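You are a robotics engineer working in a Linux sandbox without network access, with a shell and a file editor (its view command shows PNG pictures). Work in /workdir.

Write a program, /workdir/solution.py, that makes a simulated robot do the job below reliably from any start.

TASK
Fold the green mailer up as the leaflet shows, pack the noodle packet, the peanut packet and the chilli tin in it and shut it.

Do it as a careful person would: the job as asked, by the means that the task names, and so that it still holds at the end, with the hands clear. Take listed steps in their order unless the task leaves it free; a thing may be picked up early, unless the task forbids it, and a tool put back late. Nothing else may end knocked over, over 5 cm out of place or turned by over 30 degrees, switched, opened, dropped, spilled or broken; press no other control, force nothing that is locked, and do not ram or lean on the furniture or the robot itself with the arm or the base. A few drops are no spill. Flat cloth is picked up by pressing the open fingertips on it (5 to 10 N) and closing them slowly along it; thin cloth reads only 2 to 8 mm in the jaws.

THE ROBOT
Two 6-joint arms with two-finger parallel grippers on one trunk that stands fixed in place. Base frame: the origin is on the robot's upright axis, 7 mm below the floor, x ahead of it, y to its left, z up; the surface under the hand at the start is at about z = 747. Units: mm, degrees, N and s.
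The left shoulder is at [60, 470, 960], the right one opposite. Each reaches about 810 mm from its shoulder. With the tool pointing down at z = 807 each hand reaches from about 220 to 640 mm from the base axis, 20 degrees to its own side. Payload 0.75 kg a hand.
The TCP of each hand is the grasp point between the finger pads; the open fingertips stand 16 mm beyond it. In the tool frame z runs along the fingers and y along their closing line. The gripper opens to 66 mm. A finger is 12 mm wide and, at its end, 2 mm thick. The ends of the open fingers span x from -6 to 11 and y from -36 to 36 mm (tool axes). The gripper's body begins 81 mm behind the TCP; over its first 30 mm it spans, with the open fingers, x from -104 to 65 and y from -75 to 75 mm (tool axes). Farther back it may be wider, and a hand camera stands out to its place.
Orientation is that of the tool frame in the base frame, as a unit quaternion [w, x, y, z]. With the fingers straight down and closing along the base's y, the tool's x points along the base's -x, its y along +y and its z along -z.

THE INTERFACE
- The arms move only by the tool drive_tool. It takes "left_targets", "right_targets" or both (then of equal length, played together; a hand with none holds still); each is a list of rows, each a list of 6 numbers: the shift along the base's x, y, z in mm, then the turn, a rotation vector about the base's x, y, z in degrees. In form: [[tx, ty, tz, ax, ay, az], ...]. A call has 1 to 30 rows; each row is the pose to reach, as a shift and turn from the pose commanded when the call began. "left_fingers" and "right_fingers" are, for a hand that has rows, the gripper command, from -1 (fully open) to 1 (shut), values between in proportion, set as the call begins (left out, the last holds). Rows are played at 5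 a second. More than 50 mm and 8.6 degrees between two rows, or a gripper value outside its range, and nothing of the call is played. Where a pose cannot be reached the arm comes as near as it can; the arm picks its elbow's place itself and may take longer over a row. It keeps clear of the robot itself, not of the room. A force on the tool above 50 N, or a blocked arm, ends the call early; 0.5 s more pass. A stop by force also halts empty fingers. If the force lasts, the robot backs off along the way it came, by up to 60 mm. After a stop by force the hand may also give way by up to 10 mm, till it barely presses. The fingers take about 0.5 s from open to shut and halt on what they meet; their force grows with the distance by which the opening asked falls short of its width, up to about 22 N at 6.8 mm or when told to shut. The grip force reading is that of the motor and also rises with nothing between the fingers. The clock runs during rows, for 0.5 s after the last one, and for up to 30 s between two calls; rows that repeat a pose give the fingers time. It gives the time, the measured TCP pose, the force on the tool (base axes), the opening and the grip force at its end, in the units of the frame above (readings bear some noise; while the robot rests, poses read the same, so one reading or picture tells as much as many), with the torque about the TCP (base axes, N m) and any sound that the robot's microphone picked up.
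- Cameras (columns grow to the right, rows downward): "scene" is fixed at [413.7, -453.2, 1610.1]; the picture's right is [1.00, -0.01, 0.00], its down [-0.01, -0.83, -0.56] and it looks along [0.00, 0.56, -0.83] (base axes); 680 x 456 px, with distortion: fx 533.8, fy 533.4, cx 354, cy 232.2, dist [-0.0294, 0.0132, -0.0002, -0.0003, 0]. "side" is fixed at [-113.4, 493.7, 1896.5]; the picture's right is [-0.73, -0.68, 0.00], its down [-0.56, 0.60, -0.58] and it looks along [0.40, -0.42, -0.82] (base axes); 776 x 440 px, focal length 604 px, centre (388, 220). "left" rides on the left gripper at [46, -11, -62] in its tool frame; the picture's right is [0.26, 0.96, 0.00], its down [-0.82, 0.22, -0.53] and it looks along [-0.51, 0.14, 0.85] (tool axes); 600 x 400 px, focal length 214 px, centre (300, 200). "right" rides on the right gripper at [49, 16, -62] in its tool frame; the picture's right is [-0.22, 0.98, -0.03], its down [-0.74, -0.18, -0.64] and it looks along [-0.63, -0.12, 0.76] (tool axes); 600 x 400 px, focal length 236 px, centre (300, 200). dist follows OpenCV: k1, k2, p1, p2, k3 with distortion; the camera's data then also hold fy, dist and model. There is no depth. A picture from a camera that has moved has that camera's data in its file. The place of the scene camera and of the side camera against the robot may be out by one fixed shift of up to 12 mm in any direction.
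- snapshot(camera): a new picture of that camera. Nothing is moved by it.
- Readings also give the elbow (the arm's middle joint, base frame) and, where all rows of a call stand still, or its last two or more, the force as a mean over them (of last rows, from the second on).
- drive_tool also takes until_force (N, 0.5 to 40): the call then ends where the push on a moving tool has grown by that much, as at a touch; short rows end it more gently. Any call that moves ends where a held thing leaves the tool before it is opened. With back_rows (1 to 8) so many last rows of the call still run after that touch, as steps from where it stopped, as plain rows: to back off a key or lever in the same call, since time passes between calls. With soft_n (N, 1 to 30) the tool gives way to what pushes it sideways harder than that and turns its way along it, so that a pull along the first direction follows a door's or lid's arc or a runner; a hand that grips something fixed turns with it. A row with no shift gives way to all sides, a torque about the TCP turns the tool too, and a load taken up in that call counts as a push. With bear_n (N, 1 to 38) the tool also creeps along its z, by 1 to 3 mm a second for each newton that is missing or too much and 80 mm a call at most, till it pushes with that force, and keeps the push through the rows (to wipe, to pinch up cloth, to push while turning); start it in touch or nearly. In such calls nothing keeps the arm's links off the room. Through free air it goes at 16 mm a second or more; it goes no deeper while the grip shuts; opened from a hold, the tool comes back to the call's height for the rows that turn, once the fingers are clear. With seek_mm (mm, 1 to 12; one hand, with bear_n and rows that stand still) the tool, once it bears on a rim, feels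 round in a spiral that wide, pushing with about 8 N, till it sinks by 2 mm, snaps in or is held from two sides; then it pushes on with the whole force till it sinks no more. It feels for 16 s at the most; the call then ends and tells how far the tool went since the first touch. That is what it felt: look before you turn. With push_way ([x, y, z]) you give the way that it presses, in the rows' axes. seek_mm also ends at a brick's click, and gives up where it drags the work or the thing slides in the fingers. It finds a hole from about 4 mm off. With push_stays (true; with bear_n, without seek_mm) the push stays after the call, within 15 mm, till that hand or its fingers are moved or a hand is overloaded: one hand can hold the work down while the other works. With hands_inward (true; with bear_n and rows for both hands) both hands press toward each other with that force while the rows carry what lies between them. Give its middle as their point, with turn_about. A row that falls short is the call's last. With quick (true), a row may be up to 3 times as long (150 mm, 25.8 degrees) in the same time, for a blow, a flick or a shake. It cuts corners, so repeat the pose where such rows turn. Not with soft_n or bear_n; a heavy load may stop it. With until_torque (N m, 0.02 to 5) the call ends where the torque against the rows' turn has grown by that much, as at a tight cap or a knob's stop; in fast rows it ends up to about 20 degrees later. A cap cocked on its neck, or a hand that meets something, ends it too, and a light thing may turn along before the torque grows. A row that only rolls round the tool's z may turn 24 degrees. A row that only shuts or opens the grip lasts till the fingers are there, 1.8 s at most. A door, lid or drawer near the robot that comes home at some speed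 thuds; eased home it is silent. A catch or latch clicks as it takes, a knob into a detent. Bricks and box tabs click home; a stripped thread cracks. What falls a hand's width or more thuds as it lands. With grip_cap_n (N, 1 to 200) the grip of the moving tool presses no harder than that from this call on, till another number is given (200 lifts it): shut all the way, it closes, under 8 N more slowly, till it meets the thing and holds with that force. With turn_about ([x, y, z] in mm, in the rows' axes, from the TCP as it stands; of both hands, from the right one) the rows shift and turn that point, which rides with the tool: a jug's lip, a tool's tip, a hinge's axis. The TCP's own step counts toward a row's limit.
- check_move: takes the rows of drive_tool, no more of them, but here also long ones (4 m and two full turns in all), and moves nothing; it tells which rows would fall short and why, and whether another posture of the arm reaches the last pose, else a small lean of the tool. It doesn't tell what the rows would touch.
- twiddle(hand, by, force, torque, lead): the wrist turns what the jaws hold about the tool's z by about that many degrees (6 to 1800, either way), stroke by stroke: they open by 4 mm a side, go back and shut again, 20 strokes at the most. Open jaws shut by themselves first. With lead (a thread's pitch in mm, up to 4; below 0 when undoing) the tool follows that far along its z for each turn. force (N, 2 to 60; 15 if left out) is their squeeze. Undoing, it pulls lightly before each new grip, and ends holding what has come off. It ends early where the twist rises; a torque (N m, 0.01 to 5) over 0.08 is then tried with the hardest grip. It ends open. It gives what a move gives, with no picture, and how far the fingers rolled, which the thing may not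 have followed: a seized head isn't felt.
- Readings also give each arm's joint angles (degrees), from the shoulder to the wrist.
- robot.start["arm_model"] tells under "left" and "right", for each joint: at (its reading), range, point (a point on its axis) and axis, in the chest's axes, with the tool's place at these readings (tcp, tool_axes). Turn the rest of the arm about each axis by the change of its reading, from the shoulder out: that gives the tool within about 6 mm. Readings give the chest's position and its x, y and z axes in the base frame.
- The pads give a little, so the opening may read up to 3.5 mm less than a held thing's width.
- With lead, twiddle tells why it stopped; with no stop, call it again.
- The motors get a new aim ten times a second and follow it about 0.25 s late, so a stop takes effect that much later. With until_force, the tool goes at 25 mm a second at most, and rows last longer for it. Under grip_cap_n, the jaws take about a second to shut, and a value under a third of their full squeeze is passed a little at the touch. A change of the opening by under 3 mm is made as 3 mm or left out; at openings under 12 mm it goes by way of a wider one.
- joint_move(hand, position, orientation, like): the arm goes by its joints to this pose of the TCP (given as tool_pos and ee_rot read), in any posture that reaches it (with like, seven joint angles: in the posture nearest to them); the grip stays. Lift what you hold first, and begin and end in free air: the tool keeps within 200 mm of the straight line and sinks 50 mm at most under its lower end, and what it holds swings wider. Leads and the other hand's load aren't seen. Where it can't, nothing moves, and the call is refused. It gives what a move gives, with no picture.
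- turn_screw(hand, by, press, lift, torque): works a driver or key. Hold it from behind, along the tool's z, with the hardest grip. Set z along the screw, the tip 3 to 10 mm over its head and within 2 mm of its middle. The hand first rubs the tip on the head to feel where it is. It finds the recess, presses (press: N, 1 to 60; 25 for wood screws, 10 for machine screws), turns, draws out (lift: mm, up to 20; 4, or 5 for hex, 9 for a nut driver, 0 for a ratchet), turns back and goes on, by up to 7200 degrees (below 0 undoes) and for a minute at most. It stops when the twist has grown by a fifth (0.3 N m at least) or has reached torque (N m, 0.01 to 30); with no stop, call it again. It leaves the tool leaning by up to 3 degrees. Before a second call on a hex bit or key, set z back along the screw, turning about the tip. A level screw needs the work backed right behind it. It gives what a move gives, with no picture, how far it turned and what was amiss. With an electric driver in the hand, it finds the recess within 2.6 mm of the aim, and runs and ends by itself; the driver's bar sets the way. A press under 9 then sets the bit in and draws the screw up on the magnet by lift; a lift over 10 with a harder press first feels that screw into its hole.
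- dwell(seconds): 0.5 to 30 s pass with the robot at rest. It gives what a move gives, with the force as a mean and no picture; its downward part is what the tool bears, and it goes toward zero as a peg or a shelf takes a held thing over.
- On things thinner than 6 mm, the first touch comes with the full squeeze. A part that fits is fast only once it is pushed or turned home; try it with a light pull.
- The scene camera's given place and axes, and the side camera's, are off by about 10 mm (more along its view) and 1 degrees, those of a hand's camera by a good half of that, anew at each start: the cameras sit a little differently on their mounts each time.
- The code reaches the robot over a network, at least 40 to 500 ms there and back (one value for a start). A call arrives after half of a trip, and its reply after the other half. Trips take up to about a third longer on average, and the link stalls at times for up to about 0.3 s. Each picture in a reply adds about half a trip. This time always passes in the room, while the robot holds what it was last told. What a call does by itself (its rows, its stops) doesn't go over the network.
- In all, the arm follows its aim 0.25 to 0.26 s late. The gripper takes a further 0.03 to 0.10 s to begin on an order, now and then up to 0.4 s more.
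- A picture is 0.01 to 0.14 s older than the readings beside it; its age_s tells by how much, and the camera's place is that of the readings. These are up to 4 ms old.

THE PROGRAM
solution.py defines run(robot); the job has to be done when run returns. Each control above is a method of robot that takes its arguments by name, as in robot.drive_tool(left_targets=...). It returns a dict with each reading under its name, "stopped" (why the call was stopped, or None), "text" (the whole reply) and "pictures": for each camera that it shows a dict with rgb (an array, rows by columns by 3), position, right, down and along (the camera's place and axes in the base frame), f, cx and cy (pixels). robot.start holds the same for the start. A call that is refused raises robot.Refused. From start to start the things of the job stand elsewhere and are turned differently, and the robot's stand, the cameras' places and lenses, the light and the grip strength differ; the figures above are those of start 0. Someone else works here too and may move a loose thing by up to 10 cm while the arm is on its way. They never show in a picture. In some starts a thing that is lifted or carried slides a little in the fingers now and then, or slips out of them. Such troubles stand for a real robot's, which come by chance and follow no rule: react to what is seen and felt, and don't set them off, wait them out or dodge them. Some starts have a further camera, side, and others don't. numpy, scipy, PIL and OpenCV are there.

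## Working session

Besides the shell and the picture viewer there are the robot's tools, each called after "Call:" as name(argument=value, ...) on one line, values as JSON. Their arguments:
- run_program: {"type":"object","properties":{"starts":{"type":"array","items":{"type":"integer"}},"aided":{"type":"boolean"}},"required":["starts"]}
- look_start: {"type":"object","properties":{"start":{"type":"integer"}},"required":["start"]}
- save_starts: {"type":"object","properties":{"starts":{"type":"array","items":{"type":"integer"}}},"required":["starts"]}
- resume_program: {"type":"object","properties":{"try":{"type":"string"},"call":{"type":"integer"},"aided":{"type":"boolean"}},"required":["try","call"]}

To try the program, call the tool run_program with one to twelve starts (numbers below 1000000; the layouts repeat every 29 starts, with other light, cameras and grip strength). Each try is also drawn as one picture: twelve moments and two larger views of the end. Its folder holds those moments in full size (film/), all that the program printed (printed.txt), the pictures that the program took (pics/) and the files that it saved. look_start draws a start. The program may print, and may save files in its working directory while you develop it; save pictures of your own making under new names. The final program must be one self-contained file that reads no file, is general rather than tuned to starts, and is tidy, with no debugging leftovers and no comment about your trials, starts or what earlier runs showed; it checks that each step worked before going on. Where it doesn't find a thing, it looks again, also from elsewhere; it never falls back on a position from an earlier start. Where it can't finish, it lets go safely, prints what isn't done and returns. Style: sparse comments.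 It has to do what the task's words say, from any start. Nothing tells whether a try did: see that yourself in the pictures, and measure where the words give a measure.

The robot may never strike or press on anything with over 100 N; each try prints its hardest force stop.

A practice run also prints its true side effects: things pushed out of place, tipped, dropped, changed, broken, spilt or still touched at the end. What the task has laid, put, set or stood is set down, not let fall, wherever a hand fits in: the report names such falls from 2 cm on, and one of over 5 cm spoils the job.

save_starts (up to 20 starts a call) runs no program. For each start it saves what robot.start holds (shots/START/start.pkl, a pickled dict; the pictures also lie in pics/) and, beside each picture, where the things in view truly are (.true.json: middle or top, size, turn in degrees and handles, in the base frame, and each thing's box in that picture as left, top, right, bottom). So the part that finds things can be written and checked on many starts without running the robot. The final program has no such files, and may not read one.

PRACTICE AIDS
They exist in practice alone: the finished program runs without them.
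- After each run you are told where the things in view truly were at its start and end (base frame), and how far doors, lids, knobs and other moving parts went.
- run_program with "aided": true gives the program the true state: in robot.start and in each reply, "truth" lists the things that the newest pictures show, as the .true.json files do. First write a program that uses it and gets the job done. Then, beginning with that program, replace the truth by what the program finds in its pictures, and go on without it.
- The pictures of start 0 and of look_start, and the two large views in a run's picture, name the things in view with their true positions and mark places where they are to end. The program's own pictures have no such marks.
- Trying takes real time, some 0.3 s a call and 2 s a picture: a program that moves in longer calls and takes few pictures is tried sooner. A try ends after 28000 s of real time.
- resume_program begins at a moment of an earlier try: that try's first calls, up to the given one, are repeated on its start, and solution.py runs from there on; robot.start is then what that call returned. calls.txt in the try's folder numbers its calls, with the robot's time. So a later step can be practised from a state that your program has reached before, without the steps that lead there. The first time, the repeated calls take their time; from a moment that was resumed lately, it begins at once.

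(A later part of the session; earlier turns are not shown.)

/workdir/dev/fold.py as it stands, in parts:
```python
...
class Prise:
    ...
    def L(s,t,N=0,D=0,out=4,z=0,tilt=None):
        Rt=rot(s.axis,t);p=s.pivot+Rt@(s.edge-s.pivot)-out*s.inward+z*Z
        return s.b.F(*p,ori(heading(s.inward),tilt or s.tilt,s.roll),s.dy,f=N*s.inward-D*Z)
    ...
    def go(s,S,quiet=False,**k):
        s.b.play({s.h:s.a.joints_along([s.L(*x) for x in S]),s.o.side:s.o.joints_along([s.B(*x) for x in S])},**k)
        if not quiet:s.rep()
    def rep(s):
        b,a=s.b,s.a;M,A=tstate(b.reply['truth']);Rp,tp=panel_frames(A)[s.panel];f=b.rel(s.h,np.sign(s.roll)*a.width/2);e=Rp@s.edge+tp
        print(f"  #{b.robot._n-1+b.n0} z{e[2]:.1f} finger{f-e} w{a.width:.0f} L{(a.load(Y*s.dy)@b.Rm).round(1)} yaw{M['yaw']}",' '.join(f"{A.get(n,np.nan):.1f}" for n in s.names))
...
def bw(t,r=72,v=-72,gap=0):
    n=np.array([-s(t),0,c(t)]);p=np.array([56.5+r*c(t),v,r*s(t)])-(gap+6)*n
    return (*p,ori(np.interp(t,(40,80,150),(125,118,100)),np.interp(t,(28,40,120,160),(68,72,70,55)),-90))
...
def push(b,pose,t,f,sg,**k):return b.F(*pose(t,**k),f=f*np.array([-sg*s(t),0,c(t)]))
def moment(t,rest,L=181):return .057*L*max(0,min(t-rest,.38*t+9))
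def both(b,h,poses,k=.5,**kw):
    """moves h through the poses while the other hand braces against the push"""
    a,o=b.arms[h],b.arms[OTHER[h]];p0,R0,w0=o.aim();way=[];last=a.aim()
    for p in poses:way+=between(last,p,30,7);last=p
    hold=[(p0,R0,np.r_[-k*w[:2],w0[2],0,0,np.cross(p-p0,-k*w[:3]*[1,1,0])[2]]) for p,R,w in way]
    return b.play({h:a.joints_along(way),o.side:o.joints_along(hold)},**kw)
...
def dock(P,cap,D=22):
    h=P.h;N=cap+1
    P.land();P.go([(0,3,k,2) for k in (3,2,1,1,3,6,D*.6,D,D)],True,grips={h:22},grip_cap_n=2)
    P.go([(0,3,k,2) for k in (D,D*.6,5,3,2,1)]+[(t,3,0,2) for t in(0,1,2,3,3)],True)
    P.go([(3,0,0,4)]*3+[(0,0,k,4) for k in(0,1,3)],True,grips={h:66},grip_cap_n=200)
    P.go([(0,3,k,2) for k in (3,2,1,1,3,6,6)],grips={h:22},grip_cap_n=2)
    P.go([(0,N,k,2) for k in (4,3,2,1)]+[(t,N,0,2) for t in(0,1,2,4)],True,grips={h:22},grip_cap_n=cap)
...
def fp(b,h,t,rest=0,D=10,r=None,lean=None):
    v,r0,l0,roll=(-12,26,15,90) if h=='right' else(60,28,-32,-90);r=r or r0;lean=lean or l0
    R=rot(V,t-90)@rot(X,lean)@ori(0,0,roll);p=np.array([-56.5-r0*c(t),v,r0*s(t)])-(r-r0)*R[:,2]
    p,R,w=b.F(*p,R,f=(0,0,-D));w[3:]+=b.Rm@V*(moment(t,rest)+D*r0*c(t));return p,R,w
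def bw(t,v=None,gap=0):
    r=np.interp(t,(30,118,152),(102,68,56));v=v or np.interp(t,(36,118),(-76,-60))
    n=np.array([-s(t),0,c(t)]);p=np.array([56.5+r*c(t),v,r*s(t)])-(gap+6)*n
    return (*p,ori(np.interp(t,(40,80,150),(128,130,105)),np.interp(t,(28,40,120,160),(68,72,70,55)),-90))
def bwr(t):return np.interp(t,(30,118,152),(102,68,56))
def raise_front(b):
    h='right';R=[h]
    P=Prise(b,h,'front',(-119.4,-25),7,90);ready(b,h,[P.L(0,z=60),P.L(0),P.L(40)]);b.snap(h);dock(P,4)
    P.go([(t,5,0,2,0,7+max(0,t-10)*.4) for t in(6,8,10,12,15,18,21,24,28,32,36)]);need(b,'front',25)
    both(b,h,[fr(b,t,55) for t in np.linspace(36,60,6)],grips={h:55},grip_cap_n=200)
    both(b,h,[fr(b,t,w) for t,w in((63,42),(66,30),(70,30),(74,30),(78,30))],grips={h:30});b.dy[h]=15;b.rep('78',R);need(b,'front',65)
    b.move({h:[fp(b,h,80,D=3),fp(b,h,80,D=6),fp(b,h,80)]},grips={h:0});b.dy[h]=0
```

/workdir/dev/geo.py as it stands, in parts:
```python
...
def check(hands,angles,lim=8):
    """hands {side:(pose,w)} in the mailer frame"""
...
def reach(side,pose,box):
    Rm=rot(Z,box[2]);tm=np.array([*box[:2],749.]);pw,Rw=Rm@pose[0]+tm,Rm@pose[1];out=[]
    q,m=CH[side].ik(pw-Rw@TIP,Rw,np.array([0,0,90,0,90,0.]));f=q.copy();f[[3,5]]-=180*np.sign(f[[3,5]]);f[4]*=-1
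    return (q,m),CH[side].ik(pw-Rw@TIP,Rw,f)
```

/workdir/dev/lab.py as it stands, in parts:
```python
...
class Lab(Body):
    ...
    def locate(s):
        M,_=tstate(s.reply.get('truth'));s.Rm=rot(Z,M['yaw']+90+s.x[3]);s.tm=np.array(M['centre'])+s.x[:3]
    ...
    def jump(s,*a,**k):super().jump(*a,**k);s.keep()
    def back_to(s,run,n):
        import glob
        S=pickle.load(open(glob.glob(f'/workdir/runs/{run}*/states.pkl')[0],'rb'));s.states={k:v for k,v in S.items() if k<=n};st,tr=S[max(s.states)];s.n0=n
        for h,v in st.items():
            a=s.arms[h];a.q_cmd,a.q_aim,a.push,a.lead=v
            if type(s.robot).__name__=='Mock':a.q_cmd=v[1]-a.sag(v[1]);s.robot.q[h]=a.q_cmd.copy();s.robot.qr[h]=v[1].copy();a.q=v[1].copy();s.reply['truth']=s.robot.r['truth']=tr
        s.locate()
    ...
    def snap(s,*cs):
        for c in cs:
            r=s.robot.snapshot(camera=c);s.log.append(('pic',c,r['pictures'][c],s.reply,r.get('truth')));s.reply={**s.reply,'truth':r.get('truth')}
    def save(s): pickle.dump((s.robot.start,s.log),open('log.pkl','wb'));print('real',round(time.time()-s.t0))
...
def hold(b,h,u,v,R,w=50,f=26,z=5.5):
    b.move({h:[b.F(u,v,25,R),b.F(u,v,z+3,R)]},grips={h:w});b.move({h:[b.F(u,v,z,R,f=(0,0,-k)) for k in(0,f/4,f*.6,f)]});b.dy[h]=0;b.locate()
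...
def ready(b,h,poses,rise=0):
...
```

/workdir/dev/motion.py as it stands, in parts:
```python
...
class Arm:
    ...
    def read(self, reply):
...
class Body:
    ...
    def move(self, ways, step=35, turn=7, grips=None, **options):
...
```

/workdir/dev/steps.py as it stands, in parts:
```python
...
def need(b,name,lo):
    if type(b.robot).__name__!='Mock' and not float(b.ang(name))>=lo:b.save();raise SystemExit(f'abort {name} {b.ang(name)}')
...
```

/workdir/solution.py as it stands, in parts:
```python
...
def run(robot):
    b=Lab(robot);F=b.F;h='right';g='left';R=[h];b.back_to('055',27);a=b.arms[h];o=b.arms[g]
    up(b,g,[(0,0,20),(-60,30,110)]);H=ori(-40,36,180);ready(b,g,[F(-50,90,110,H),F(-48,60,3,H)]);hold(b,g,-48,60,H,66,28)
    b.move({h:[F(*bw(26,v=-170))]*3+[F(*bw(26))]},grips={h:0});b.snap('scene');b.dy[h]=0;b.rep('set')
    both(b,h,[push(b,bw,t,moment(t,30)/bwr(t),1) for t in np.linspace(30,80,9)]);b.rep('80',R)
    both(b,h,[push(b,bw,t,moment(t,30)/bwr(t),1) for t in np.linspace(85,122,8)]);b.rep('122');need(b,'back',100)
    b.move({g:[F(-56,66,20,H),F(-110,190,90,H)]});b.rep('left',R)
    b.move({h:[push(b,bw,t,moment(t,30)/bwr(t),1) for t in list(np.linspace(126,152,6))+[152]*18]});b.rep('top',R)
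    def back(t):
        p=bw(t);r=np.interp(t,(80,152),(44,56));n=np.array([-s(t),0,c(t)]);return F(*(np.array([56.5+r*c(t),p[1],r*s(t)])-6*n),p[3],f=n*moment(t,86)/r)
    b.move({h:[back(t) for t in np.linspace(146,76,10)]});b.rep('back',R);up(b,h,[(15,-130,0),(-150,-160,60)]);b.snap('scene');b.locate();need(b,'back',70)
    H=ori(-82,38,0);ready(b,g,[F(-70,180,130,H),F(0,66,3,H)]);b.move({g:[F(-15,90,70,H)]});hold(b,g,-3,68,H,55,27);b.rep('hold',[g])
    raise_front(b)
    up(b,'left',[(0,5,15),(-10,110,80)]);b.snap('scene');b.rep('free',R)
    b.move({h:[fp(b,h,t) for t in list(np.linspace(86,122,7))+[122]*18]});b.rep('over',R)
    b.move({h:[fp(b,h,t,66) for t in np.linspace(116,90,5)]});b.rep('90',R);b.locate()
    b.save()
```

Call:
resume_program(try="055_start0", call=27, aided=true)

```text
start 0: the program crashed; ended at 66 s after 8 calls; force stops 0; side effects: kit box is still touched; kit box front is still touched; kit box lid is still touched; kit box left dust is still touched; picture: runs/059_start0/film.png
truly, at the start (base frame, mm): green mailer middle [368.0, -96.0, 749.0], turned -99.0 degrees; noodle packet middle [299.0, 245.0, 764.0], turned 94.0 degrees; green mailer inside top [372.0, -96.0, 750.0], turned -99.0 degrees; peanut packet middle [365.0, 238.0, 764.0], turned 97.0 degrees; chilli tin middle [504.0, 223.0, 764.0], turned 102.0 degrees; small goods board middle [394.0, 239.0, 751.0], turned -87.0 degrees; green mailer front wall middle [282.0, -81.0, 749.0], turned to 0.0 degrees (shut 90.0, open 0.0); green mailer left front ear middle [302.0, 32.0, 749.0], turned to -0.0 degrees (shut 90.0, open 0.0); green mailer left inner wall middle [400.0, 96.0, 749.0], turned to 0.0 degrees (shut 90.0, open 0.0); green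 mailer left outer wall middle [389.0, 28.0, 749.0], turned to -0.0 degrees (shut 90.0, open 0.0); green mailer left wall top middle [394.0, 62.0, 749.0], turned to 0.0 degrees (shut 90.0, open 0.0); green mailer right front ear middle [264.0, -195.0, 749.0], turned to -0.0 degrees (shut 90.0, open 0.0); green mailer right outer wall middle [348.0, -219.0, 749.0], turned to -0.0 degrees (shut 90.0, open 0.0); green mailer back wall middle [455.0, -110.0, 749.0], turned to -0.0 degrees (shut 90.0, open 0.0); green mailer left back ear middle [472.0, 3.0, 749.0], turned to 0.0 degrees (shut 90.0, open 0.0); green mailer right wall top middle [342.0, -253.0, 749.0], turned to 0.0 degrees (shut 90.0, open 0.0)
truly, at the end (base frame, mm): green mailer middle [386.0, -113.0, 749.0], turned -103.0 degrees; noodle packet middle [299.0, 245.0, 764.0], turned 94.0 degrees; green mailer inside top [390.0, -114.0, 750.0], turned -103.0 degrees; peanut packet middle [365.0, 238.0, 764.0], turned 97.0 degrees; chilli tin middle [504.0, 223.0, 764.0], turned 102.0 degrees; green mailer left front ear middle [327.0, 19.0, 749.0], turned to 0.0 degrees (shut 90.0, open 0.0); green mailer right lid wing middle [341.0, -210.0, 838.0], turned to 8.1 degrees (shut 90.0, open 0.0); green mailer right back ear middle [396.0, -233.0, 771.0], turned to 0.0 degrees (shut 90.0, open 0.0); green mailer front wall middle [300.0, -93.0, 749.0], turned to -0.0 degrees (shut 90.0, open 0.0); green mailer back wall middle [420.0, -121.0, 772.0], turned to 132.0 degrees (shut 90.0, open 0.0); green mailer left outer wall middle [414.0, 9.0, 749.0], turned to 0.1 degrees (shut 90.0, open 0.0); green mailer lid middle [367.0, -108.0, 839.0], turned to -4.9 degrees (shut 90.0, open 0.0); green mailer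 right outer wall middle [358.0, -235.0, 749.0], turned to 0.1 degrees (shut 90.0, open 0.0); green mailer left lid wing middle [391.0, -6.0, 840.0], turned to -0.4 degrees (shut 90.0, open 0.0); green mailer left back ear middle [447.0, -9.0, 771.0], turned to 0.0 degrees (shut 90.0, open 0.0); green mailer left wall top middle [421.0, 43.0, 749.0], turned to -0.0 degrees (shut 90.0, open 0.0)
truly, parts that move: green mailer front wall turns from 90 (shut) to 0 (open) degrees: 0 at the start, 0 to 1 on the way, -0 at the end; green mailer left front ear turns from 90 (shut) to 0 (open) degrees: -0 at the start, -0 to -0 on the way, 0 at the end; green mailer left inner wall turns from 90 (shut) to 0 (open) degrees: 0 at the start, 0 to 0 on the way, -0 at the end; green mailer left outer wall turns from 90 (shut) to 0 (open) degrees: -0 at the start, -0 to 0.1 on the way, 0.1 at the end; green mailer left wall top turns from 90 (shut) to 0 (open) degrees: 0 at the start, 0 to 0 on the way, -0 at the end; green mailer right front ear turns from 90 (shut) to 0 (open) degrees: -0 at the start, -0 to -0 on the way, -0 at the end; green mailer right outer wall turns from 90 (shut) to 0 (open) degrees: -0 at the start, -0 to 0.1 on the way, 0.1 at the end; green mailer back wall turns from 90 (shut) to 0 (open) degrees: -0 at the start, -0 to 132 on the way, 132 at the end
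set      #33 l[-46.1  56.2   4.9] e[-0.8 -1.  -0.5] F[-9  7 42] L[ -7   8 -21] w66 r[149.5 -76.2  40.4] e[-1.2 -0.2  1. ] F[-10  -4   4] L[-1 -1  1] w0 M[ 385 -113  749] -103/0 back=36 wingR=11
80       #34 r[ 70.5 -64.   80.3] e[-6.3  3.5 -0.1] F[11  3 -6] L[-2  0 -2] w0 M[ 385 -113  750] -103/1 back=85 front=1 lid=2 wingR=8
122      #35 l[-45.7  56.4   4.5] e[-0.5 -1.  -0.9] F[-8  5 31] L[  1   4 -24] w66 r[ 16.5 -58.2  58.1] e[-9.7  1.8 -1.6] F[9 2 0] L[-2  3 -6] w0 M[ 386 -113  749] -103/0 back=132 lid=-5 wingR=8
Traceback (most recent call last):
  File "solution.py", line 9, in run
    b.move({g:[F(-56,66,20,H),F(-110,190,90,H)]});b.rep('left',R)
    ~~~~~~^^^^^^^^^^^^^^^^^^^^^^^^^^^^^^^^^^^^^^^
  File "/workdir/dev/motion.py", line 168, in move
    paths[s] = self.arms[s].joints_along(poses)
               ~~~~~~~~~~~~~~~~~~~~~~~~~^^^^^^^
  File "/workdir/dev/motion.py", line 86, in joints_along
    raise Stuck(f"the {self.side} hand does not reach {np.round(p)}")
motion.Stuck: the left hand does not reach [327.  95. 839.]
```

```bash
cd /workdir && sed -i 's/return .057\*L\*max/return .036*L*max/' dev/fold.py && python3 - <<'E'
s=open('solution.py').read().split('\n')
s[3]=s[3].replace("'055',27","'059',34")+";b.dy[h]=0;H=ori(-40,36,180)"
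del s[4:7]
s='\n'.join(s).replace("b.move({g:[F(-56,66,20,H),F(-110,190,90,H)]})","b.move({g:[F(-60,70,22,H)]});b.jump(g,F(-110,190,110,ori(-25,20,180)))")
s=s.replace("push(b,bw,t,moment(t,30)/bwr(t),1) for t in list(","push(b,bw,t,moment(t,30)/bwr(t)+max(0,t-135)*.5,1) for t in list(")
open('solution.py','w').write(s)
E
./mk
```

```text
ok 27 #13r.hands:-1 #14l.hands:-1 #14r.hands:-1 #15l.hands:-1 #15r.hands:-1 #16r.hands:-1 #16l.hands:-1 #17l.hands:-1 #17r.hands:-1 #18l.hands:-1 #18r.hands:-1
```

Call:
resume_program(try="059_start0", call=34, aided=true)

```text
start 0: the program crashed; ended at 79 s after 7 calls; force stops 0; side effects: none; picture: runs/060_start0/film.png
truly, at the start (base frame, mm): green mailer middle [368.0, -96.0, 749.0], turned -99.0 degrees; noodle packet middle [299.0, 245.0, 764.0], turned 94.0 degrees; green mailer inside top [372.0, -96.0, 750.0], turned -99.0 degrees; peanut packet middle [365.0, 238.0, 764.0], turned 97.0 degrees; chilli tin middle [504.0, 223.0, 764.0], turned 102.0 degrees; small goods board middle [394.0, 239.0, 751.0], turned -87.0 degrees; green mailer front wall middle [282.0, -81.0, 749.0], turned to 0.0 degrees (shut 90.0, open 0.0); green mailer left front ear middle [302.0, 32.0, 749.0], turned to -0.0 degrees (shut 90.0, open 0.0); green mailer left inner wall middle [400.0, 96.0, 749.0], turned to 0.0 degrees (shut 90.0, open 0.0); green mailer left outer wall middle [389.0, 28.0, 749.0], turned to -0.0 degrees (shut 90.0, open 0.0); green mailer left wall top middle [394.0, 62.0, 749.0], turned to 0.0 degrees (shut 90.0, open 0.0); green mailer right front ear middle [264.0, -195.0, 749.0], turned to -0.0 degrees (shut 90.0, open 0.0); green mailer right outer wall middle [348.0, -219.0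, 749.0], turned to -0.0 degrees (shut 90.0, open 0.0); green mailer back wall middle [455.0, -110.0, 749.0], turned to -0.0 degrees (shut 90.0, open 0.0); green mailer left back ear middle [472.0, 3.0, 749.0], turned to 0.0 degrees (shut 90.0, open 0.0); green mailer right wall top middle [342.0, -253.0, 749.0], turned to 0.0 degrees (shut 90.0, open 0.0)
truly, at the end (base frame, mm): green mailer middle [303.0, -55.0, 749.0], turned -126.0 degrees; noodle packet middle [299.0, 245.0, 764.0], turned 94.0 degrees; green mailer inside top [306.0, -57.0, 750.0], turned -126.0 degrees; peanut packet middle [365.0, 238.0, 764.0], turned 97.0 degrees; chilli tin middle [504.0, 223.0, 764.0], turned 102.0 degrees; green mailer left front ear middle [300.0, 89.0, 749.0], turned to 0.1 degrees (shut 90.0, open 0.0); green mailer right lid wing middle [334.0, -207.0, 852.0], turned to 8.2 degrees (shut 90.0, open 0.0); green mailer left outer wall middle [376.0, 46.0, 749.0], turned to 0.0 degrees (shut 90.0, open 0.0); green mailer left wall top middle [397.0, 75.0, 749.0], turned to -0.0 degrees (shut 90.0, open 0.0); green mailer left inner wall middle [417.0, 102.0, 749.0], turned to -0.0 degrees (shut 90.0, open 0.0); green mailer right back ear middle [294.0, -190.0, 774.0], turned to 0.0 degrees (shut 90.0, open 0.0); green mailer right inner wall middle [189.0, -212.0, 749.0], turned to -0.0 degrees (shut 90.0, open 0.0); green mailer front wall middle [232.0, -3.0, 749.0], turned to 0.0 degrees (shut 90.0, open 0.0); green mailer left back ear middle [429.0, -4.0, 774.0], turned to 0.0 degrees (shut 90.0, open 0.0); green mailer right wall top middle [209.0, -184.0, 749.0], turned to -0.0 degrees (shut 90.0, open 0.0); small goods board middle [394.0, 239.0, 751.0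], turned -87.0 degrees
truly, parts that move: green mailer front wall turns from 90 (shut) to 0 (open) degrees: 0 at the start, 0 to 1 on the way, 0 at the end; green mailer left front ear turns from 90 (shut) to 0 (open) degrees: -0 at the start, -0 to 0.1 on the way, 0.1 at the end; green mailer left inner wall turns from 90 (shut) to 0 (open) degrees: 0 at the start, 0 to 0 on the way, -0 at the end; green mailer left outer wall turns from 90 (shut) to 0 (open) degrees: -0 at the start, -0 to 0.1 on the way, 0 at the end; green mailer left wall top turns from 90 (shut) to 0 (open) degrees: 0 at the start, 0 to 0 on the way, -0 at the end; green mailer right front ear turns from 90 (shut) to 0 (open) degrees: -0 at the start, -0 to -0 on the way, 0 at the end; green mailer right outer wall turns from 90 (shut) to 0 (open) degrees: -0 at the start, -0 to 0.1 on the way, 0 at the end; green mailer back wall turns from 90 (shut) to 0 (open) degrees: -0 at the start, -0 to 128.5 on the way, 58.4 at the end
122      #35 l[-46.   57.    3.6] e[-1.  -1.  -0.8] F[-1 -3 31] L[ -3   7 -23] w66 r[ 18.  -58.4  57. ] e[-8.3  1.6 -2.7] F[ 7  2 -3] L[-1  1 -4] w0 M[ 385 -113  749] -103/0 back=128 lid=1 wingR=8
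left     #37 r[ 14.9 -56.7  57. ] e[-11.4   3.3  -2.7] F[5 2 0] L[-1  0 -3] w0 M[374 -97 749] -107/0 back=116 wingR=8
top      #38 r[-19.7 -63.3   9.9] e[-29.5  -3.3 -21.8] F[ 5  1 -5] L[ 0  0 -1] w0 M[303 -55 749] -126/0 back=61 wingR=8
back     #39 r[ 73.6 -67.9  42. ] e[0.7 0.3 0.7] F[-8 -4  4] L[-2 -2  3] w0 M[303 -55 749] -126/0 back=58 wingR=8
real 30
abort back nan
```

```bash
cd /workdir && sed -i 's/return .036\*L\*max/return .028*L*max/' dev/fold.py && cat >> dev/fold.py <<'E'
def bfork(t,r=80,v=-72,gap=0):
    Rt=rot(-V,t);return (*(np.array([56.5,0,0])+Rt@[r,v,-np.interp(t,(0,8,85),(.3,8,4))-gap]),ori(*(np.interp(t,(10,85,115),k) for k in((82,95,97),(60,68,68),(-90,-15,12)))),-33)
E
cat > solution.py <<'E'
import sys; sys.path.insert(0,'/workdir/dev')
from fold import *
def run(robot):
    b=Lab(robot);F=b.F;h='right';g='left';R=[h];b.back_to('055',22);a=b.arms[h];o=b.arms[g];b.dy[h]=-33
    up(b,g,[(0,0,20)]);H=ori(-42,42,0);b.jump(g,F(-48,60,25,H));hold(b,g,-48,60,H,66,27)
    b.move({h:[F(*bfork(0,100,-150,-8)),F(*bfork(0,100,-146),f=(0,0,-2))]},step=12)
    b.move({h:[F(*bfork(0,95,-120),f=(0,0,-2)),F(*bfork(0,90,-76),f=(0,2,-1))]},step=5);b.rep('in',R);b.snap('scene')
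    both(b,h,[push(b,bfork,t,moment(t,0)/85,1,r=90-t/10,v=-76+t/12) for t in list(np.linspace(6,108,16))+[108]*10]);b.rep('fork',R);need(b,'back',90)
    both(b,h,[push(b,bfork,t,moment(t,56)/85,1,v=-68) for t in(98,88,78,68,58,52)]+[F(*bfork(52,v=-170))]);b.rep('out',R);b.locate()
    up(b,g,[(0,0,20)]);H=ori(-70,38,0);b.jump(g,F(-90,116,25,H));hold(b,g,-90,116,H,46,27)
    b.move({h:[F(*bw(50,v=-170))]*3+[F(*bw(50))]},grips={h:0});b.dy[h]=0;b.rep('set')
    both(b,h,[push(b,bw,t,moment(t,56)/bwr(t),1) for t in np.linspace(56,95,7)]);b.rep('95',R)
    both(b,h,[push(b,bw,t,moment(t,56)/bwr(t),1) for t in np.linspace(100,130,6)]);b.rep('130',R);need(b,'back',115)
    for t in(138,146,154):both(b,h,[push(b,bw,t,moment(t,30)/bwr(t)+max(0,t-135)*.5,1)]*6);b.rep('top',R)
    def back(t):
        p=bw(t);r=np.interp(t,(80,152),(48,56));n=np.array([-s(t),0,c(t)]);return F(*(np.array([56.5+r*c(t),p[1],r*s(t)])-6*n),p[3],f=n*moment(t,82)/r)
    b.move({h:[back(t) for t in np.linspace(146,72,10)]});b.rep('back',R);up(b,h,[(15,-130,0),(-150,-160,60)]);b.snap('scene');b.locate();b.rep('rest',[])
    up(b,g,[(0,0,25)]);H=ori(-82,38,0);b.jump(g,F(-12,72,25,H));hold(b,g,-3,68,H,55,27);b.rep('hold',[g])
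    raise_front(b)
    up(b,'left',[(0,5,15),(-10,110,80)]);b.snap('scene');b.rep('free',R)
    b.move({h:[fp(b,h,t) for t in list(np.linspace(86,122,7))+[122]*18]});b.rep('over',R)
    b.move({h:[fp(b,h,t,66) for t in np.linspace(116,90,5)]});b.rep('90',R);b.locate()
    b.save()
E
./mk
```

```text
ok 43 #29r.hands:-1 #30l.hands:-1 #30r.hands:-1 #31l.hands:-1 #31r.hands:-1 #32r.hands:-1 #32l.hands:-1 #33l.hands:-1 #33r.hands:-1 #34l.hands:-1 #34r.hands:-1
```

Call:
resume_program(try="055_start0", call=22, aided=true)

```text
start 0: the program crashed; ended at 111 s after 38 calls; force stops 0; side effects: kit box is still touched; picture: runs/061_start0/film.png
truly, at the start (base frame, mm): green mailer middle [368.0, -96.0, 749.0], turned -99.0 degrees; noodle packet middle [299.0, 245.0, 764.0], turned 94.0 degrees; green mailer inside top [372.0, -96.0, 750.0], turned -99.0 degrees; peanut packet middle [365.0, 238.0, 764.0], turned 97.0 degrees; chilli tin middle [504.0, 223.0, 764.0], turned 102.0 degrees; small goods board middle [394.0, 239.0, 751.0], turned -87.0 degrees; green mailer front wall middle [282.0, -81.0, 749.0], turned to 0.0 degrees (shut 90.0, open 0.0); green mailer left front ear middle [302.0, 32.0, 749.0], turned to -0.0 degrees (shut 90.0, open 0.0); green mailer left inner wall middle [400.0, 96.0, 749.0], turned to 0.0 degrees (shut 90.0, open 0.0); green mailer left outer wall middle [389.0, 28.0, 749.0], turned to -0.0 degrees (shut 90.0, open 0.0); green mailer left wall top middle [394.0, 62.0, 749.0], turned to 0.0 degrees (shut 90.0, open 0.0); green mailer right front ear middle [264.0, -195.0, 749.0], turned to -0.0 degrees (shut 90.0, open 0.0); green mailer right outer wall middle [348.0, -219.0, 749.0], turned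 to -0.0 degrees (shut 90.0, open 0.0); green mailer back wall middle [455.0, -110.0, 749.0], turned to -0.0 degrees (shut 90.0, open 0.0); green mailer left back ear middle [472.0, 3.0, 749.0], turned to 0.0 degrees (shut 90.0, open 0.0); green mailer right wall top middle [342.0, -253.0, 749.0], turned to 0.0 degrees (shut 90.0, open 0.0)
truly, at the end (base frame, mm): green mailer middle [384.0, -105.0, 749.0], turned -105.0 degrees; noodle packet middle [299.0, 245.0, 764.0], turned 94.0 degrees; green mailer inside top [388.0, -106.0, 750.0], turned -105.0 degrees; peanut packet middle [365.0, 238.0, 764.0], turned 97.0 degrees; chilli tin middle [504.0, 223.0, 764.0], turned 102.0 degrees; green mailer left outer wall middle [416.0, 16.0, 749.0], turned to 0.0 degrees (shut 90.0, open 0.0); green mailer front wall middle [300.0, -82.0, 756.0], turned to 13.0 degrees (shut 90.0, open 0.0); green mailer left back ear middle [474.0, -10.0, 778.0], turned to -0.7 degrees (shut 90.0, open 0.0); green mailer left wall top middle [425.0, 50.0, 749.0], turned to -0.0 degrees (shut 90.0, open 0.0); green mailer back wall middle [445.0, -121.0, 780.0], turned to 78.7 degrees (shut 90.0, open 0.0); green mailer left front ear middle [331.0, 28.0, 756.0], turned to 0.0 degrees (shut 90.0, open 0.0); green mailer right front ear middle [272.0, -194.0, 756.0], turned to 0.0 degrees (shut 90.0, open 0.0); green mailer right outer wall middle [352.0, -226.0, 749.0], turned to 0.0 degrees (shut 90.0, open 0.0); green mailer left inner wall middle [434.0, 83.0, 749.0], turned to -0.0 degrees (shut 90.0, open 0.0); green mailer left lid wing middle [487.0, -23.0, 865.0], turned to 0.0 degrees (shut 90.0, open 0.0); green mailer lid middle [460.0, -125.0, 865.0], turned to 1.3 degrees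 (shut 90.0, open 0.0)
truly, parts that move: green mailer front wall turns from 90 (shut) to 0 (open) degrees: 0 at the start, 0 to 36.2 on the way, 13 at the end; green mailer left front ear turns from 90 (shut) to 0 (open) degrees: -0 at the start, -0.1 to -0 on the way, 0 at the end; green mailer left inner wall turns from 90 (shut) to 0 (open) degrees: 0 at the start, 0 to 0 on the way, -0 at the end; green mailer left outer wall turns from 90 (shut) to 0 (open) degrees: -0 at the start, -0 to 0.5 on the way, 0 at the end; green mailer left wall top turns from 90 (shut) to 0 (open) degrees: 0 at the start, 0 to 0 on the way, -0 at the end; green mailer right front ear turns from 90 (shut) to 0 (open) degrees: -0 at the start, -0 to -0 on the way, 0 at the end; green mailer right outer wall turns from 90 (shut) to 0 (open) degrees: -0 at the start, -0 to 0.2 on the way, 0 at the end; green mailer back wall turns from 90 (shut) to 0 (open) degrees: -0 at the start, -0 to 142.7 on the way, 78.7 at the end
in       #28 r[152.7 -82.3   0.2] e[ 6.2 -6.3  0.4] F[-5 -8  5] L[ 1  6 -2] w66 M[ 385 -112  749] -103/0 back=5 wingR=16
fork     #31 r[ 34.4 -67.6  74. ] e[-1.3 -0.6 -2.6] F[ 4 -1  4] L[-3 -1 -2] w66 M[ 385 -113  749] -103/0 back=110 lid=2 wingR=7
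out      #32 r[ 111.9 -170.    61.4] e[ 1.7 -0.1  1.7] F[ 6  1 -6] L[0 0 0] w66 M[ 386 -114  749] -104/0 back=54 wingR=7
set      #37 l[-85.5 112.    5.8] e[0.5 0.1 0.3] F[-1  3 38] L[ -3   4 -28] w46 r[120.4 -72.1  69.7] e[-1.3  1.2  1.2] F[-9 -2  3] L[ 0 -1  1] w0 M[ 383 -109  749] -104/0 back=54 wingR=8
95       #38 r[ 53.2 -62.7  76.6] e[-2.5  1.8 -0.6] F[10  2 -6] L[ 0  1 -2] w0 M[ 384 -109  751] -104/3 back=96 front=3 wingR=7
130      #39 r[ 14.7 -58.8  51. ] e[-5.4  1.1 -1.8] F[ 6  2 -4] L[-1  1 -4] w0 M[ 384 -110  749] -104/0 back=135 wingR=7
top      #40 r[ 12.5 -59.   47.5] e[-2.7  1.   2.2] F[7 1 3] L[ -1   4 -11] w0 M[ 383 -110  749] -104/0 back=138 bearR=-2 lid=2 wingR=7
top      #41 r[ 11.  -58.3  44.3] e[-0.7  1.6  6.8] F[ 9 -2 14] L[ -3   5 -22] w0 M[ 383 -110  749] -104/0 back=141 bearR=-5 lid=4 wingR=7
top      #42 r[ 10.6 -57.6  39.3] e[1.8 2.3 9.2] F[ 9 -4 20] L[ -4   4 -27] w0 M[ 382 -110  749] -105/0 back=143 bearR=-9 lid=2 wingR=7
back     #43 r[ 77.3 -69.   44.3] e[ 0.3 -0.   0.5] F[-8 -3  4] L[ 2  2 -2] w0 M[ 382 -110  749] -106/0 back=79 lid=1 wingR=7
rest     #45 M[ 382 -110  749] -106/0 wingR=7
hold     #49 l[-1.  62.2  5.6] e[0.3 0.2 0.1] F[-6  4 37] L[ -1   1 -27] w55 M[ 383 -104  749] -105/0 back=79 lid=1
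  #56 z1.1 finger[ 0.2 -1.4 -1.4] w60 L[ 3.1  0.7 -6.5] yaw-105.0 1.0
  #58 z37.1 finger[ 0.2 -1.8 -1. ] w55 L[5.8 0.3 4.3] yaw-105.0 36.2
78       #60 r[-55.1 -17.6  29.1] e[ 9.3 -1.7  1.9] F[-3 -6  2] L[ 0  1 -1] w30 M[ 384 -105  749] -105/0 back=79 front=13 lid=1
real 144
abort front 13
```

```bash
cd /workdir && cat >> dev/fold.py <<'E'
def fr(b,t,w,v=-25,N=5):
    n=np.array([s(t),0,c(t)]);e=np.array([-c(t),0,s(t)]);R=rot(X,np.interp(t,(45,78),(0,15)))@ori(0,np.interp(t,(36,60,78),(17.4,19,11)),90)
    p=np.array([-56.5,v,0])+63*e-1.6*n+np.interp(t,(36,50,60,70,78),(0,4,10,22,36))*R[:,2]
    return b.F(*p,R,w/2,f=N*U)
def raise_front(b,skip=False):
    h='right';R=[h]
    if not skip:
        P=Prise(b,h,'front',(-119.4,-25),7,90);ready(b,h,[P.L(0,z=60),P.L(0),P.L(40)]);b.snap(h);dock(P,4)
        P.go([(t,5,0,2,0,7+max(0,t-10)*.4) for t in(6,8,10,12,15,18,21,24,28,32,36)]);need(b,'front',25)
    both(b,h,[fr(b,t,62) for t in np.linspace(40,64,6)]);b.rep('64',R)
    both(b,h,[fr(b,t,w,N=3) for t,w in((67,42),(70,30),(74,30),(78,30))],grips={h:30},grip_cap_n=200);b.dy[h]=15;b.rep('78',R);need(b,'front',65)
    b.move({h:[fp(b,h,80,D=3),fp(b,h,80,D=6),fp(b,h,80)]},grips={h:0});b.dy[h]=0
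E
cat > solution.py <<'E'
import sys; sys.path.insert(0,'/workdir/dev')
from fold import *
def run(robot):
    b=Lab(robot);F=b.F;h='right';g='left';R=[h];b.back_to('061',58);a=b.arms[h];o=b.arms[g];b.dy[h]=33
    raise_front(b,True)
    up(b,'left',[(0,5,15),(-10,110,80)]);b.snap('scene');b.rep('free',R)
    b.move({h:[fp(b,h,t) for t in list(np.linspace(86,128,8))+[128]*18]});b.rep('over',R);b.snap('scene','left')
    b.move({h:[fp(b,h,t,66) for t in np.linspace(120,90,5)]});b.snap('scene');b.rep('90',R);b.locate()
    b.save()
E
./mk
```

```text
ok 10
```

Call:
resume_program(try="061_start0", call=58, aided=true)

```text
start 0: the program ran to its end; ended at 123 s after 10 calls; force stops 0; side effects: kit box front is still touched; picture: runs/062_start0/film.png
truly, at the start (base frame, mm): green mailer middle [368.0, -96.0, 749.0], turned -99.0 degrees; noodle packet middle [299.0, 245.0, 764.0], turned 94.0 degrees; green mailer inside top [372.0, -96.0, 750.0], turned -99.0 degrees; peanut packet middle [365.0, 238.0, 764.0], turned 97.0 degrees; chilli tin middle [504.0, 223.0, 764.0], turned 102.0 degrees; small goods board middle [394.0, 239.0, 751.0], turned -87.0 degrees; green mailer front wall middle [282.0, -81.0, 749.0], turned to 0.0 degrees (shut 90.0, open 0.0); green mailer left front ear middle [302.0, 32.0, 749.0], turned to -0.0 degrees (shut 90.0, open 0.0); green mailer left inner wall middle [400.0, 96.0, 749.0], turned to 0.0 degrees (shut 90.0, open 0.0); green mailer left outer wall middle [389.0, 28.0, 749.0], turned to -0.0 degrees (shut 90.0, open 0.0); green mailer left wall top middle [394.0, 62.0, 749.0], turned to 0.0 degrees (shut 90.0, open 0.0); green mailer right front ear middle [264.0, -195.0, 749.0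], turned to -0.0 degrees (shut 90.0, open 0.0); green mailer right outer wall middle [348.0, -219.0, 749.0], turned to -0.0 degrees (shut 90.0, open 0.0); green mailer back wall middle [455.0, -110.0, 749.0], turned to -0.0 degrees (shut 90.0, open 0.0); green mailer left back ear middle [472.0, 3.0, 749.0], turned to 0.0 degrees (shut 90.0, open 0.0); green mailer right wall top middle [342.0, -253.0, 749.0], turned to 0.0 degrees (shut 90.0, open 0.0)
truly, at the end (base frame, mm): green mailer middle [385.0, -102.0, 749.0], turned -105.0 degrees; noodle packet middle [299.0, 245.0, 764.0], turned 94.0 degrees; green mailer inside top [389.0, -103.0, 750.0], turned -105.0 degrees; peanut packet middle [365.0, 238.0, 764.0], turned 97.0 degrees; chilli tin middle [504.0, 223.0, 764.0], turned 102.0 degrees; green mailer front wall middle [330.0, -87.0, 780.0], turned to 89.5 degrees (shut 90.0, open 0.0); green mailer left inner wall middle [434.0, 86.0, 749.0], turned to -0.0 degrees (shut 90.0, open 0.0); green mailer right front ear middle [301.0, -198.0, 779.0], turned to 0.0 degrees (shut 90.0, open 0.0); green mailer left wall top middle [425.0, 53.0, 749.0], turned to -0.0 degrees (shut 90.0, open 0.0); green mailer left front ear middle [359.0, 24.0, 779.0], turned to -0.6 degrees (shut 90.0, open 0.0); green mailer left outer wall middle [417.0, 19.0, 749.0], turned to 0.0 degrees (shut 90.0, open 0.0); green mailer left back ear middle [483.0, -8.0, 775.0], turned to -0.7 degrees (shut 90.0, open 0.0); green mailer back wall middle [454.0, -119.0, 777.0], turned to 62.1 degrees (shut 90.0, open 0.0); green mailer right outer wall middle [354.0, -222.0, 749.0], turned to 0.0 degrees (shut 90.0, open 0.0); green mailer left lid wing middle [519.0, -28.0, 854.0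], turned to 0.0 degrees (shut 90.0, open 0.0); green mailer right wall top middle [345.0, -256.0, 749.0], turned to 0.0 degrees (shut 90.0, open 0.0)
truly, parts that move: green mailer front wall turns from 90 (shut) to 0 (open) degrees: 0 at the start, 0 to 128.6 on the way, 89.5 at the end; green mailer left front ear turns from 90 (shut) to 0 (open) degrees: -0 at the start, -0.6 to -0 on the way, -0.6 at the end; green mailer left inner wall turns from 90 (shut) to 0 (open) degrees: 0 at the start, 0 to 0 on the way, -0 at the end; green mailer left outer wall turns from 90 (shut) to 0 (open) degrees: -0 at the start, -0 to 0.5 on the way, 0 at the end; green mailer left wall top turns from 90 (shut) to 0 (open) degrees: 0 at the start, 0 to 0 on the way, -0 at the end; green mailer right front ear turns from 90 (shut) to 0 (open) degrees: -0 at the start, -0 to -0 on the way, 0 at the end; green mailer right outer wall turns from 90 (shut) to 0 (open) degrees: -0 at the start, -0 to 0.2 on the way, 0 at the end; green mailer back wall turns from 90 (shut) to 0 (open) degrees: -0 at the start, -0 to 142.7 on the way, 62.1 at the end
64       #59 r[-80.5 -23.6  42.7] e[ 2.6 -0.8  1.3] F[-5  1 -4] L[ 4 -1  1] w43 M[ 384 -105  749] -105/0 back=79 front=75 lid=1
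78       #60 r[-67.2 -15.6  27.7] e[-2.8  0.3  0.6] F[-6  0  4] L[ 5  2 -2] w32 M[ 384 -105  749] -105/0 back=79 front=72 lid=1
free     #63 r[-63.6 -12.7  27. ] e[-2.6 -0.7  1.4] F[-2 -6 22] L[  2   5 -16] w3 M[ 385 -101  749] -104/0 back=78 front=75
over     #64 r[-38.5 -10.5  21.6] e[2.1 1.5 1. ] F[-2 -3 14] L[ -2  -3 -10] w2 M[ 386 -100  749] -105/0 back=62 front=129
90       #68 r[-56.6 -11.4  27.8] e[0.  0.6 1.8] F[ 2  2 10] L[  0   1 -12] w2 M[ 385 -102  749] -105/0 back=62 front=90
real 43
```

```bash
cd /workdir && cat >> dev/fold.py <<'E'
def ear(sd,sg,d,wall,e=36,z=15):
    """sd: 1 left; sg: 1 back"""
    u=sg*(56.5+z/tn(wall)-e*s(d)+5*c(d));v=sd*(90+e*c(d)+5*s(d))
    return u,v,z+e*s(d)*c(wall),ori(-sd*np.interp(d,(30,100),(92,68) if sg>0 else(80,85)),47,0)
def fold_ear(b,h,sg,wall,top=120,wait=15):
    sd=1 if h=='left' else -1;F=b.F;b.dy[h]=0
    def out(d):u,v,z,R=ear(sd,sg,d,wall);return F(u,sd*165,z+10,R)
    b.move({h:[out(-18),F(*ear(sd,sg,-18,wall))]},grips={h:0},step=25)
    b.move({h:[F(*ear(sd,sg,d,wall)) for d in list(np.arange(-8,top,10))+[top]*wait]});b.rep('ear',[h])
    b.move({h:[F(*ear(sd,sg,d,wall)) for d in np.arange(top-15,40,-15)]+[out(45)]});b.rep('rest',[])
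E
cat > /tmp/s.py <<'E'
import sys;sys.path.insert(0,'/workdir/dev')
from fold import *
import geo,itertools
class B:
    Rm=np.eye(3);tm=np.zeros(3);P=Lab.P;F=Lab.F
b=B();F=b.F
for sg,n,w in((1,'bearL',78),(-1,'fearL',90)):
  for d in(-18,20,60,90,120,135):print(d,geo.check({'left':(F(*ear(1,sg,d,w)),0),'right':(fp(b,'right',90),3)},{'back':78,'front':90,n:max(d,0)},10).replace('r.f+-front:-2 r.f--front:-2',''),geo.reach('left',F(*ear(1,sg,d,w)),(385,-102,-15))[0][0][3:])
E
python3 /tmp/s.py
```

```text
-18 l.cam-innerL:8 l.f+-bearL:7 l.f--bearL:-6 l.block-wingL:6 r.f+-front:-0 r.f--front:-0 r.cam-front:10 [ 51.9  62.3 -96.1]
20 l.f+-bearL:0 l.f--bearL:-7 r.f+-front:-0 r.f--front:-0 r.cam-front:10 [  54.8   58.4 -101.3]
60 l.f+-bearL:-0 l.f--bearL:-1 r.f+-front:-0 r.f--front:-0 r.cam-front:10 [  63.    44.3 -102.5]
90 l.f+-bearL:1 l.f--bearL:0 r.f+-front:-0 r.f--front:-0 r.cam-front:10 [  70.7   32.5 -100.8]
120 l.rail-fearL:7 l.f+-bearL:1 l.f--bearL:1 l.rail-wingL:9 r.f+-front:-0 r.f--front:-0 r.cam-front:10 HANDS r.block:29 [ 70.7  28.4 -96.4]
135 l.rail-fearL:2 l.f+-bearL:1 l.f--bearL:1 l.rail-wingL:2 r.f+-front:-0 r.f--front:-0 r.cam-front:10 HANDS r.block:30 [ 68.4  28.5 -93.4]
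-18 l.f+-fearL:3 r.f+-front:-0 r.f--front:-0 r.cam-front:10 [  86.4   35.2 -126.7]
20 l.f+-outerL:8 l.f--outerL:8 l.f+-fearL:-2 l.f--fearL:1 r.f+-front:-0 r.f--front:-0 r.cam-front:10 [  81.1   36.6 -121.9]
60 l.f+-outerL:8 l.f--outerL:8 l.cam-innerL:10 l.f+-fearL:0 l.f--fearL:0 r.f+-front:-0 r.f--front:-0 r.cam-front:10 [  74.    39.1 -115.2]
90 l.f+-base:9 l.f--base:9 l.f+-outerL:8 l.f--outerL:8 l.cam-innerL:10 l.f+-fearL:0 l.f--fearL:0 r.f+-front:-0 r.f--front:-0 r.cam-front:10 HANDS r.block:24 [  70.    40.7 -110.8]
120 l.f+-base:8 l.f--base:8 l.cam-innerL:10 l.f+-fearL:1 l.f--fearL:-0 r.f+-front:-0 r.f--front:-0 r.cam-front:10 HANDS r.block:6 [  68.9   40.4 -108.3]
135 l.f+-base:8 l.f--base:8 l.f--front:5 l.cam-outerL:10 l.cam-topL:10 l.f+-fearL:2 l.f--fearL:-1 r.f+-front:-0 r.f--front:-0 r.cam-front:10 HANDS r.block:-2 [  69.3   39.6 -107.8]
```

```bash
cd /workdir && sed -i 's/else(80,85)),47,0)/else(80,85)),47,sd*np.interp(d,(30,100),(-8,0) if sg>0 else(0,12)))/' dev/fold.py && python3 /tmp/s.py | sed 's/r.f+-front:-0 r.f--front:-0 r.cam-front:10//' | sed -n '1p;5p;11p'
cat > solution.py <<'E'
import sys; sys.path.insert(0,'/workdir/dev')
from fold import *
def run(robot):
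    b=Lab(robot);F=b.F;h='right';g='left';R=[h];b.back_to('062',63);a=b.arms[h];o=b.arms[g];b.snap('scene')
    b.move({h:[fp(b,h,t) for t in list(np.linspace(86,109,5))+[109]*15+[102,96,90]]});b.rep('90',R);b.locate()
    ready(b,g,[F(60,190,50,ear(1,1,-18,78)[3])]);fold_ear(b,g,1,78)
    b.move({g:[F(-60,175,30,ear(1,-1,-18,90)[3])]});fold_ear(b,g,-1,90,130);b.snap('scene',g)
    b.save()
E
./mk
```

```text
-18 l.cam-innerL:7 l.f+-bearL:4 l.f--bearL:-7 l.block-wingL:6  [  52.    62.2 -104.2]
120 l.rail-fearL:7 l.f+-bearL:1 l.f--bearL:1 l.rail-wingL:9  HANDS r.block:29 [ 70.7  28.4 -96.4]
120 l.f+-base:7 l.f--base:7 l.cam-innerL:9 l.f+-fearL:2 l.f--fearL:-0  HANDS r.block:14 [ 68.8  40.5 -96.2]
ok 12
```

Call:
resume_program(try="062_start0", call=63, aided=true)

```text
start 0: the program ran to its end; ended at 142 s after 12 calls; force stops 0; side effects: kit box front is still touched; picture: runs/063_start0/film.png
truly, at the start (base frame, mm): green mailer middle [368.0, -96.0, 749.0], turned -99.0 degrees; noodle packet middle [299.0, 245.0, 764.0], turned 94.0 degrees; green mailer inside top [372.0, -96.0, 750.0], turned -99.0 degrees; peanut packet middle [365.0, 238.0, 764.0], turned 97.0 degrees; chilli tin middle [504.0, 223.0, 764.0], turned 102.0 degrees; small goods board middle [394.0, 239.0, 751.0], turned -87.0 degrees; green mailer front wall middle [282.0, -81.0, 749.0], turned to 0.0 degrees (shut 90.0, open 0.0); green mailer left front ear middle [302.0, 32.0, 749.0], turned to -0.0 degrees (shut 90.0, open 0.0); green mailer left inner wall middle [400.0, 96.0, 749.0], turned to 0.0 degrees (shut 90.0, open 0.0); green mailer left outer wall middle [389.0, 28.0, 749.0], turned to -0.0 degrees (shut 90.0, open 0.0); green mailer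 left wall top middle [394.0, 62.0, 749.0], turned to 0.0 degrees (shut 90.0, open 0.0); green mailer right front ear middle [264.0, -195.0, 749.0], turned to -0.0 degrees (shut 90.0, open 0.0); green mailer right outer wall middle [348.0, -219.0, 749.0], turned to -0.0 degrees (shut 90.0, open 0.0); green mailer back wall middle [455.0, -110.0, 749.0], turned to -0.0 degrees (shut 90.0, open 0.0); green mailer left back ear middle [472.0, 3.0, 749.0], turned to 0.0 degrees (shut 90.0, open 0.0); green mailer right wall top middle [342.0, -253.0, 749.0], turned to 0.0 degrees (shut 90.0, open 0.0)
truly, at the end (base frame, mm): green mailer middle [387.0, -100.0, 749.0], turned -105.0 degrees; noodle packet middle [299.0, 245.0, 764.0], turned 94.0 degrees; green mailer inside top [390.0, -101.0, 750.0], turned -105.0 degrees; peanut packet middle [365.0, 238.0, 764.0], turned 97.0 degrees; chilli tin middle [504.0, 223.0, 764.0], turned 102.0 degrees; green mailer front wall middle [331.0, -84.0, 780.0], turned to 88.3 degrees (shut 90.0, open 0.0); green mailer left wall top middle [429.0, 55.0, 749.0], turned to -0.0 degrees (shut 90.0, open 0.0); green mailer left inner wall middle [438.0, 88.0, 749.0], turned to -0.0 degrees (shut 90.0, open 0.0); green mailer left outer wall middle [420.0, 21.0, 749.0], turned to 0.0 degrees (shut 90.0, open 0.0); green mailer left front ear middle [380.0, 6.0, 780.0], turned to 66.9 degrees (shut 90.0, open 0.0); green mailer right front ear middle [301.0, -195.0, 779.0], turned to 0.0 degrees (shut 90.0, open 0.0); green mailer left back ear middle [455.0, -14.0, 784.0], turned to 64.5 degrees (shut 90.0, open 0.0); green mailer back wall middle [450.0, -117.0, 779.0], turned to 72.9 degrees (shut 90.0, open 0.0); green mailer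 right outer wall middle [353.0, -220.0, 749.0], turned to 0.0 degrees (shut 90.0, open 0.0); green mailer right back ear middle [419.0, -228.0, 778.0], turned to -0.7 degrees (shut 90.0, open 0.0); green mailer right wall top middle [344.0, -254.0, 749.0], turned to 0.0 degrees (shut 90.0, open 0.0)
truly, parts that move: green mailer front wall turns from 90 (shut) to 0 (open) degrees: 0 at the start, 0 to 88.9 on the way, 88.3 at the end; green mailer left front ear turns from 90 (shut) to 0 (open) degrees: -0 at the start, -0.6 to 120.4 on the way, 66.9 at the end; green mailer left inner wall turns from 90 (shut) to 0 (open) degrees: 0 at the start, 0 to 0 on the way, -0 at the end; green mailer left outer wall turns from 90 (shut) to 0 (open) degrees: -0 at the start, -0 to -0 on the way, 0 at the end; green mailer left wall top turns from 90 (shut) to 0 (open) degrees: 0 at the start, 0 to 0 on the way, -0 at the end; green mailer right front ear turns from 90 (shut) to 0 (open) degrees: -0 at the start, -0 to -0 on the way, 0 at the end; green mailer right outer wall turns from 90 (shut) to 0 (open) degrees: -0 at the start, -0 to -0 on the way, 0 at the end; green mailer back wall turns from 90 (shut) to 0 (open) degrees: -0 at the start, -0 to 78.7 on the way, 72.9 at the end
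90       #65 r[-55.8 -10.9  27.9] e[0.8 1.1 1.9] F[ 3  4 10] L[  0   2 -14] w2 M[387 -98 749] -104/0 back=78 front=89 lid=1
ear      #68 l[28. 78. 23.] e[2.1 1.7 1.5] F[-9  6  4] L[-2  1  1] w0 M[386 -98 749] -105/0 back=73 bearL=117 front=89 lid=1
rest     #69 M[386 -98 749] -105/0 back=73 bearL=64 front=89
ear      #72 l[-21.8  74.1  16.6] e[4.  3.4 1.6] F[-8  6  4] L[-2  0 -1] w0 M[ 387 -100  749] -105/0 back=73 bearL=64 fearL=120 front=88
rest     #73 M[ 387 -100  749] -105/0 back=73 bearL=64 fearL=67 front=88
real 69
```

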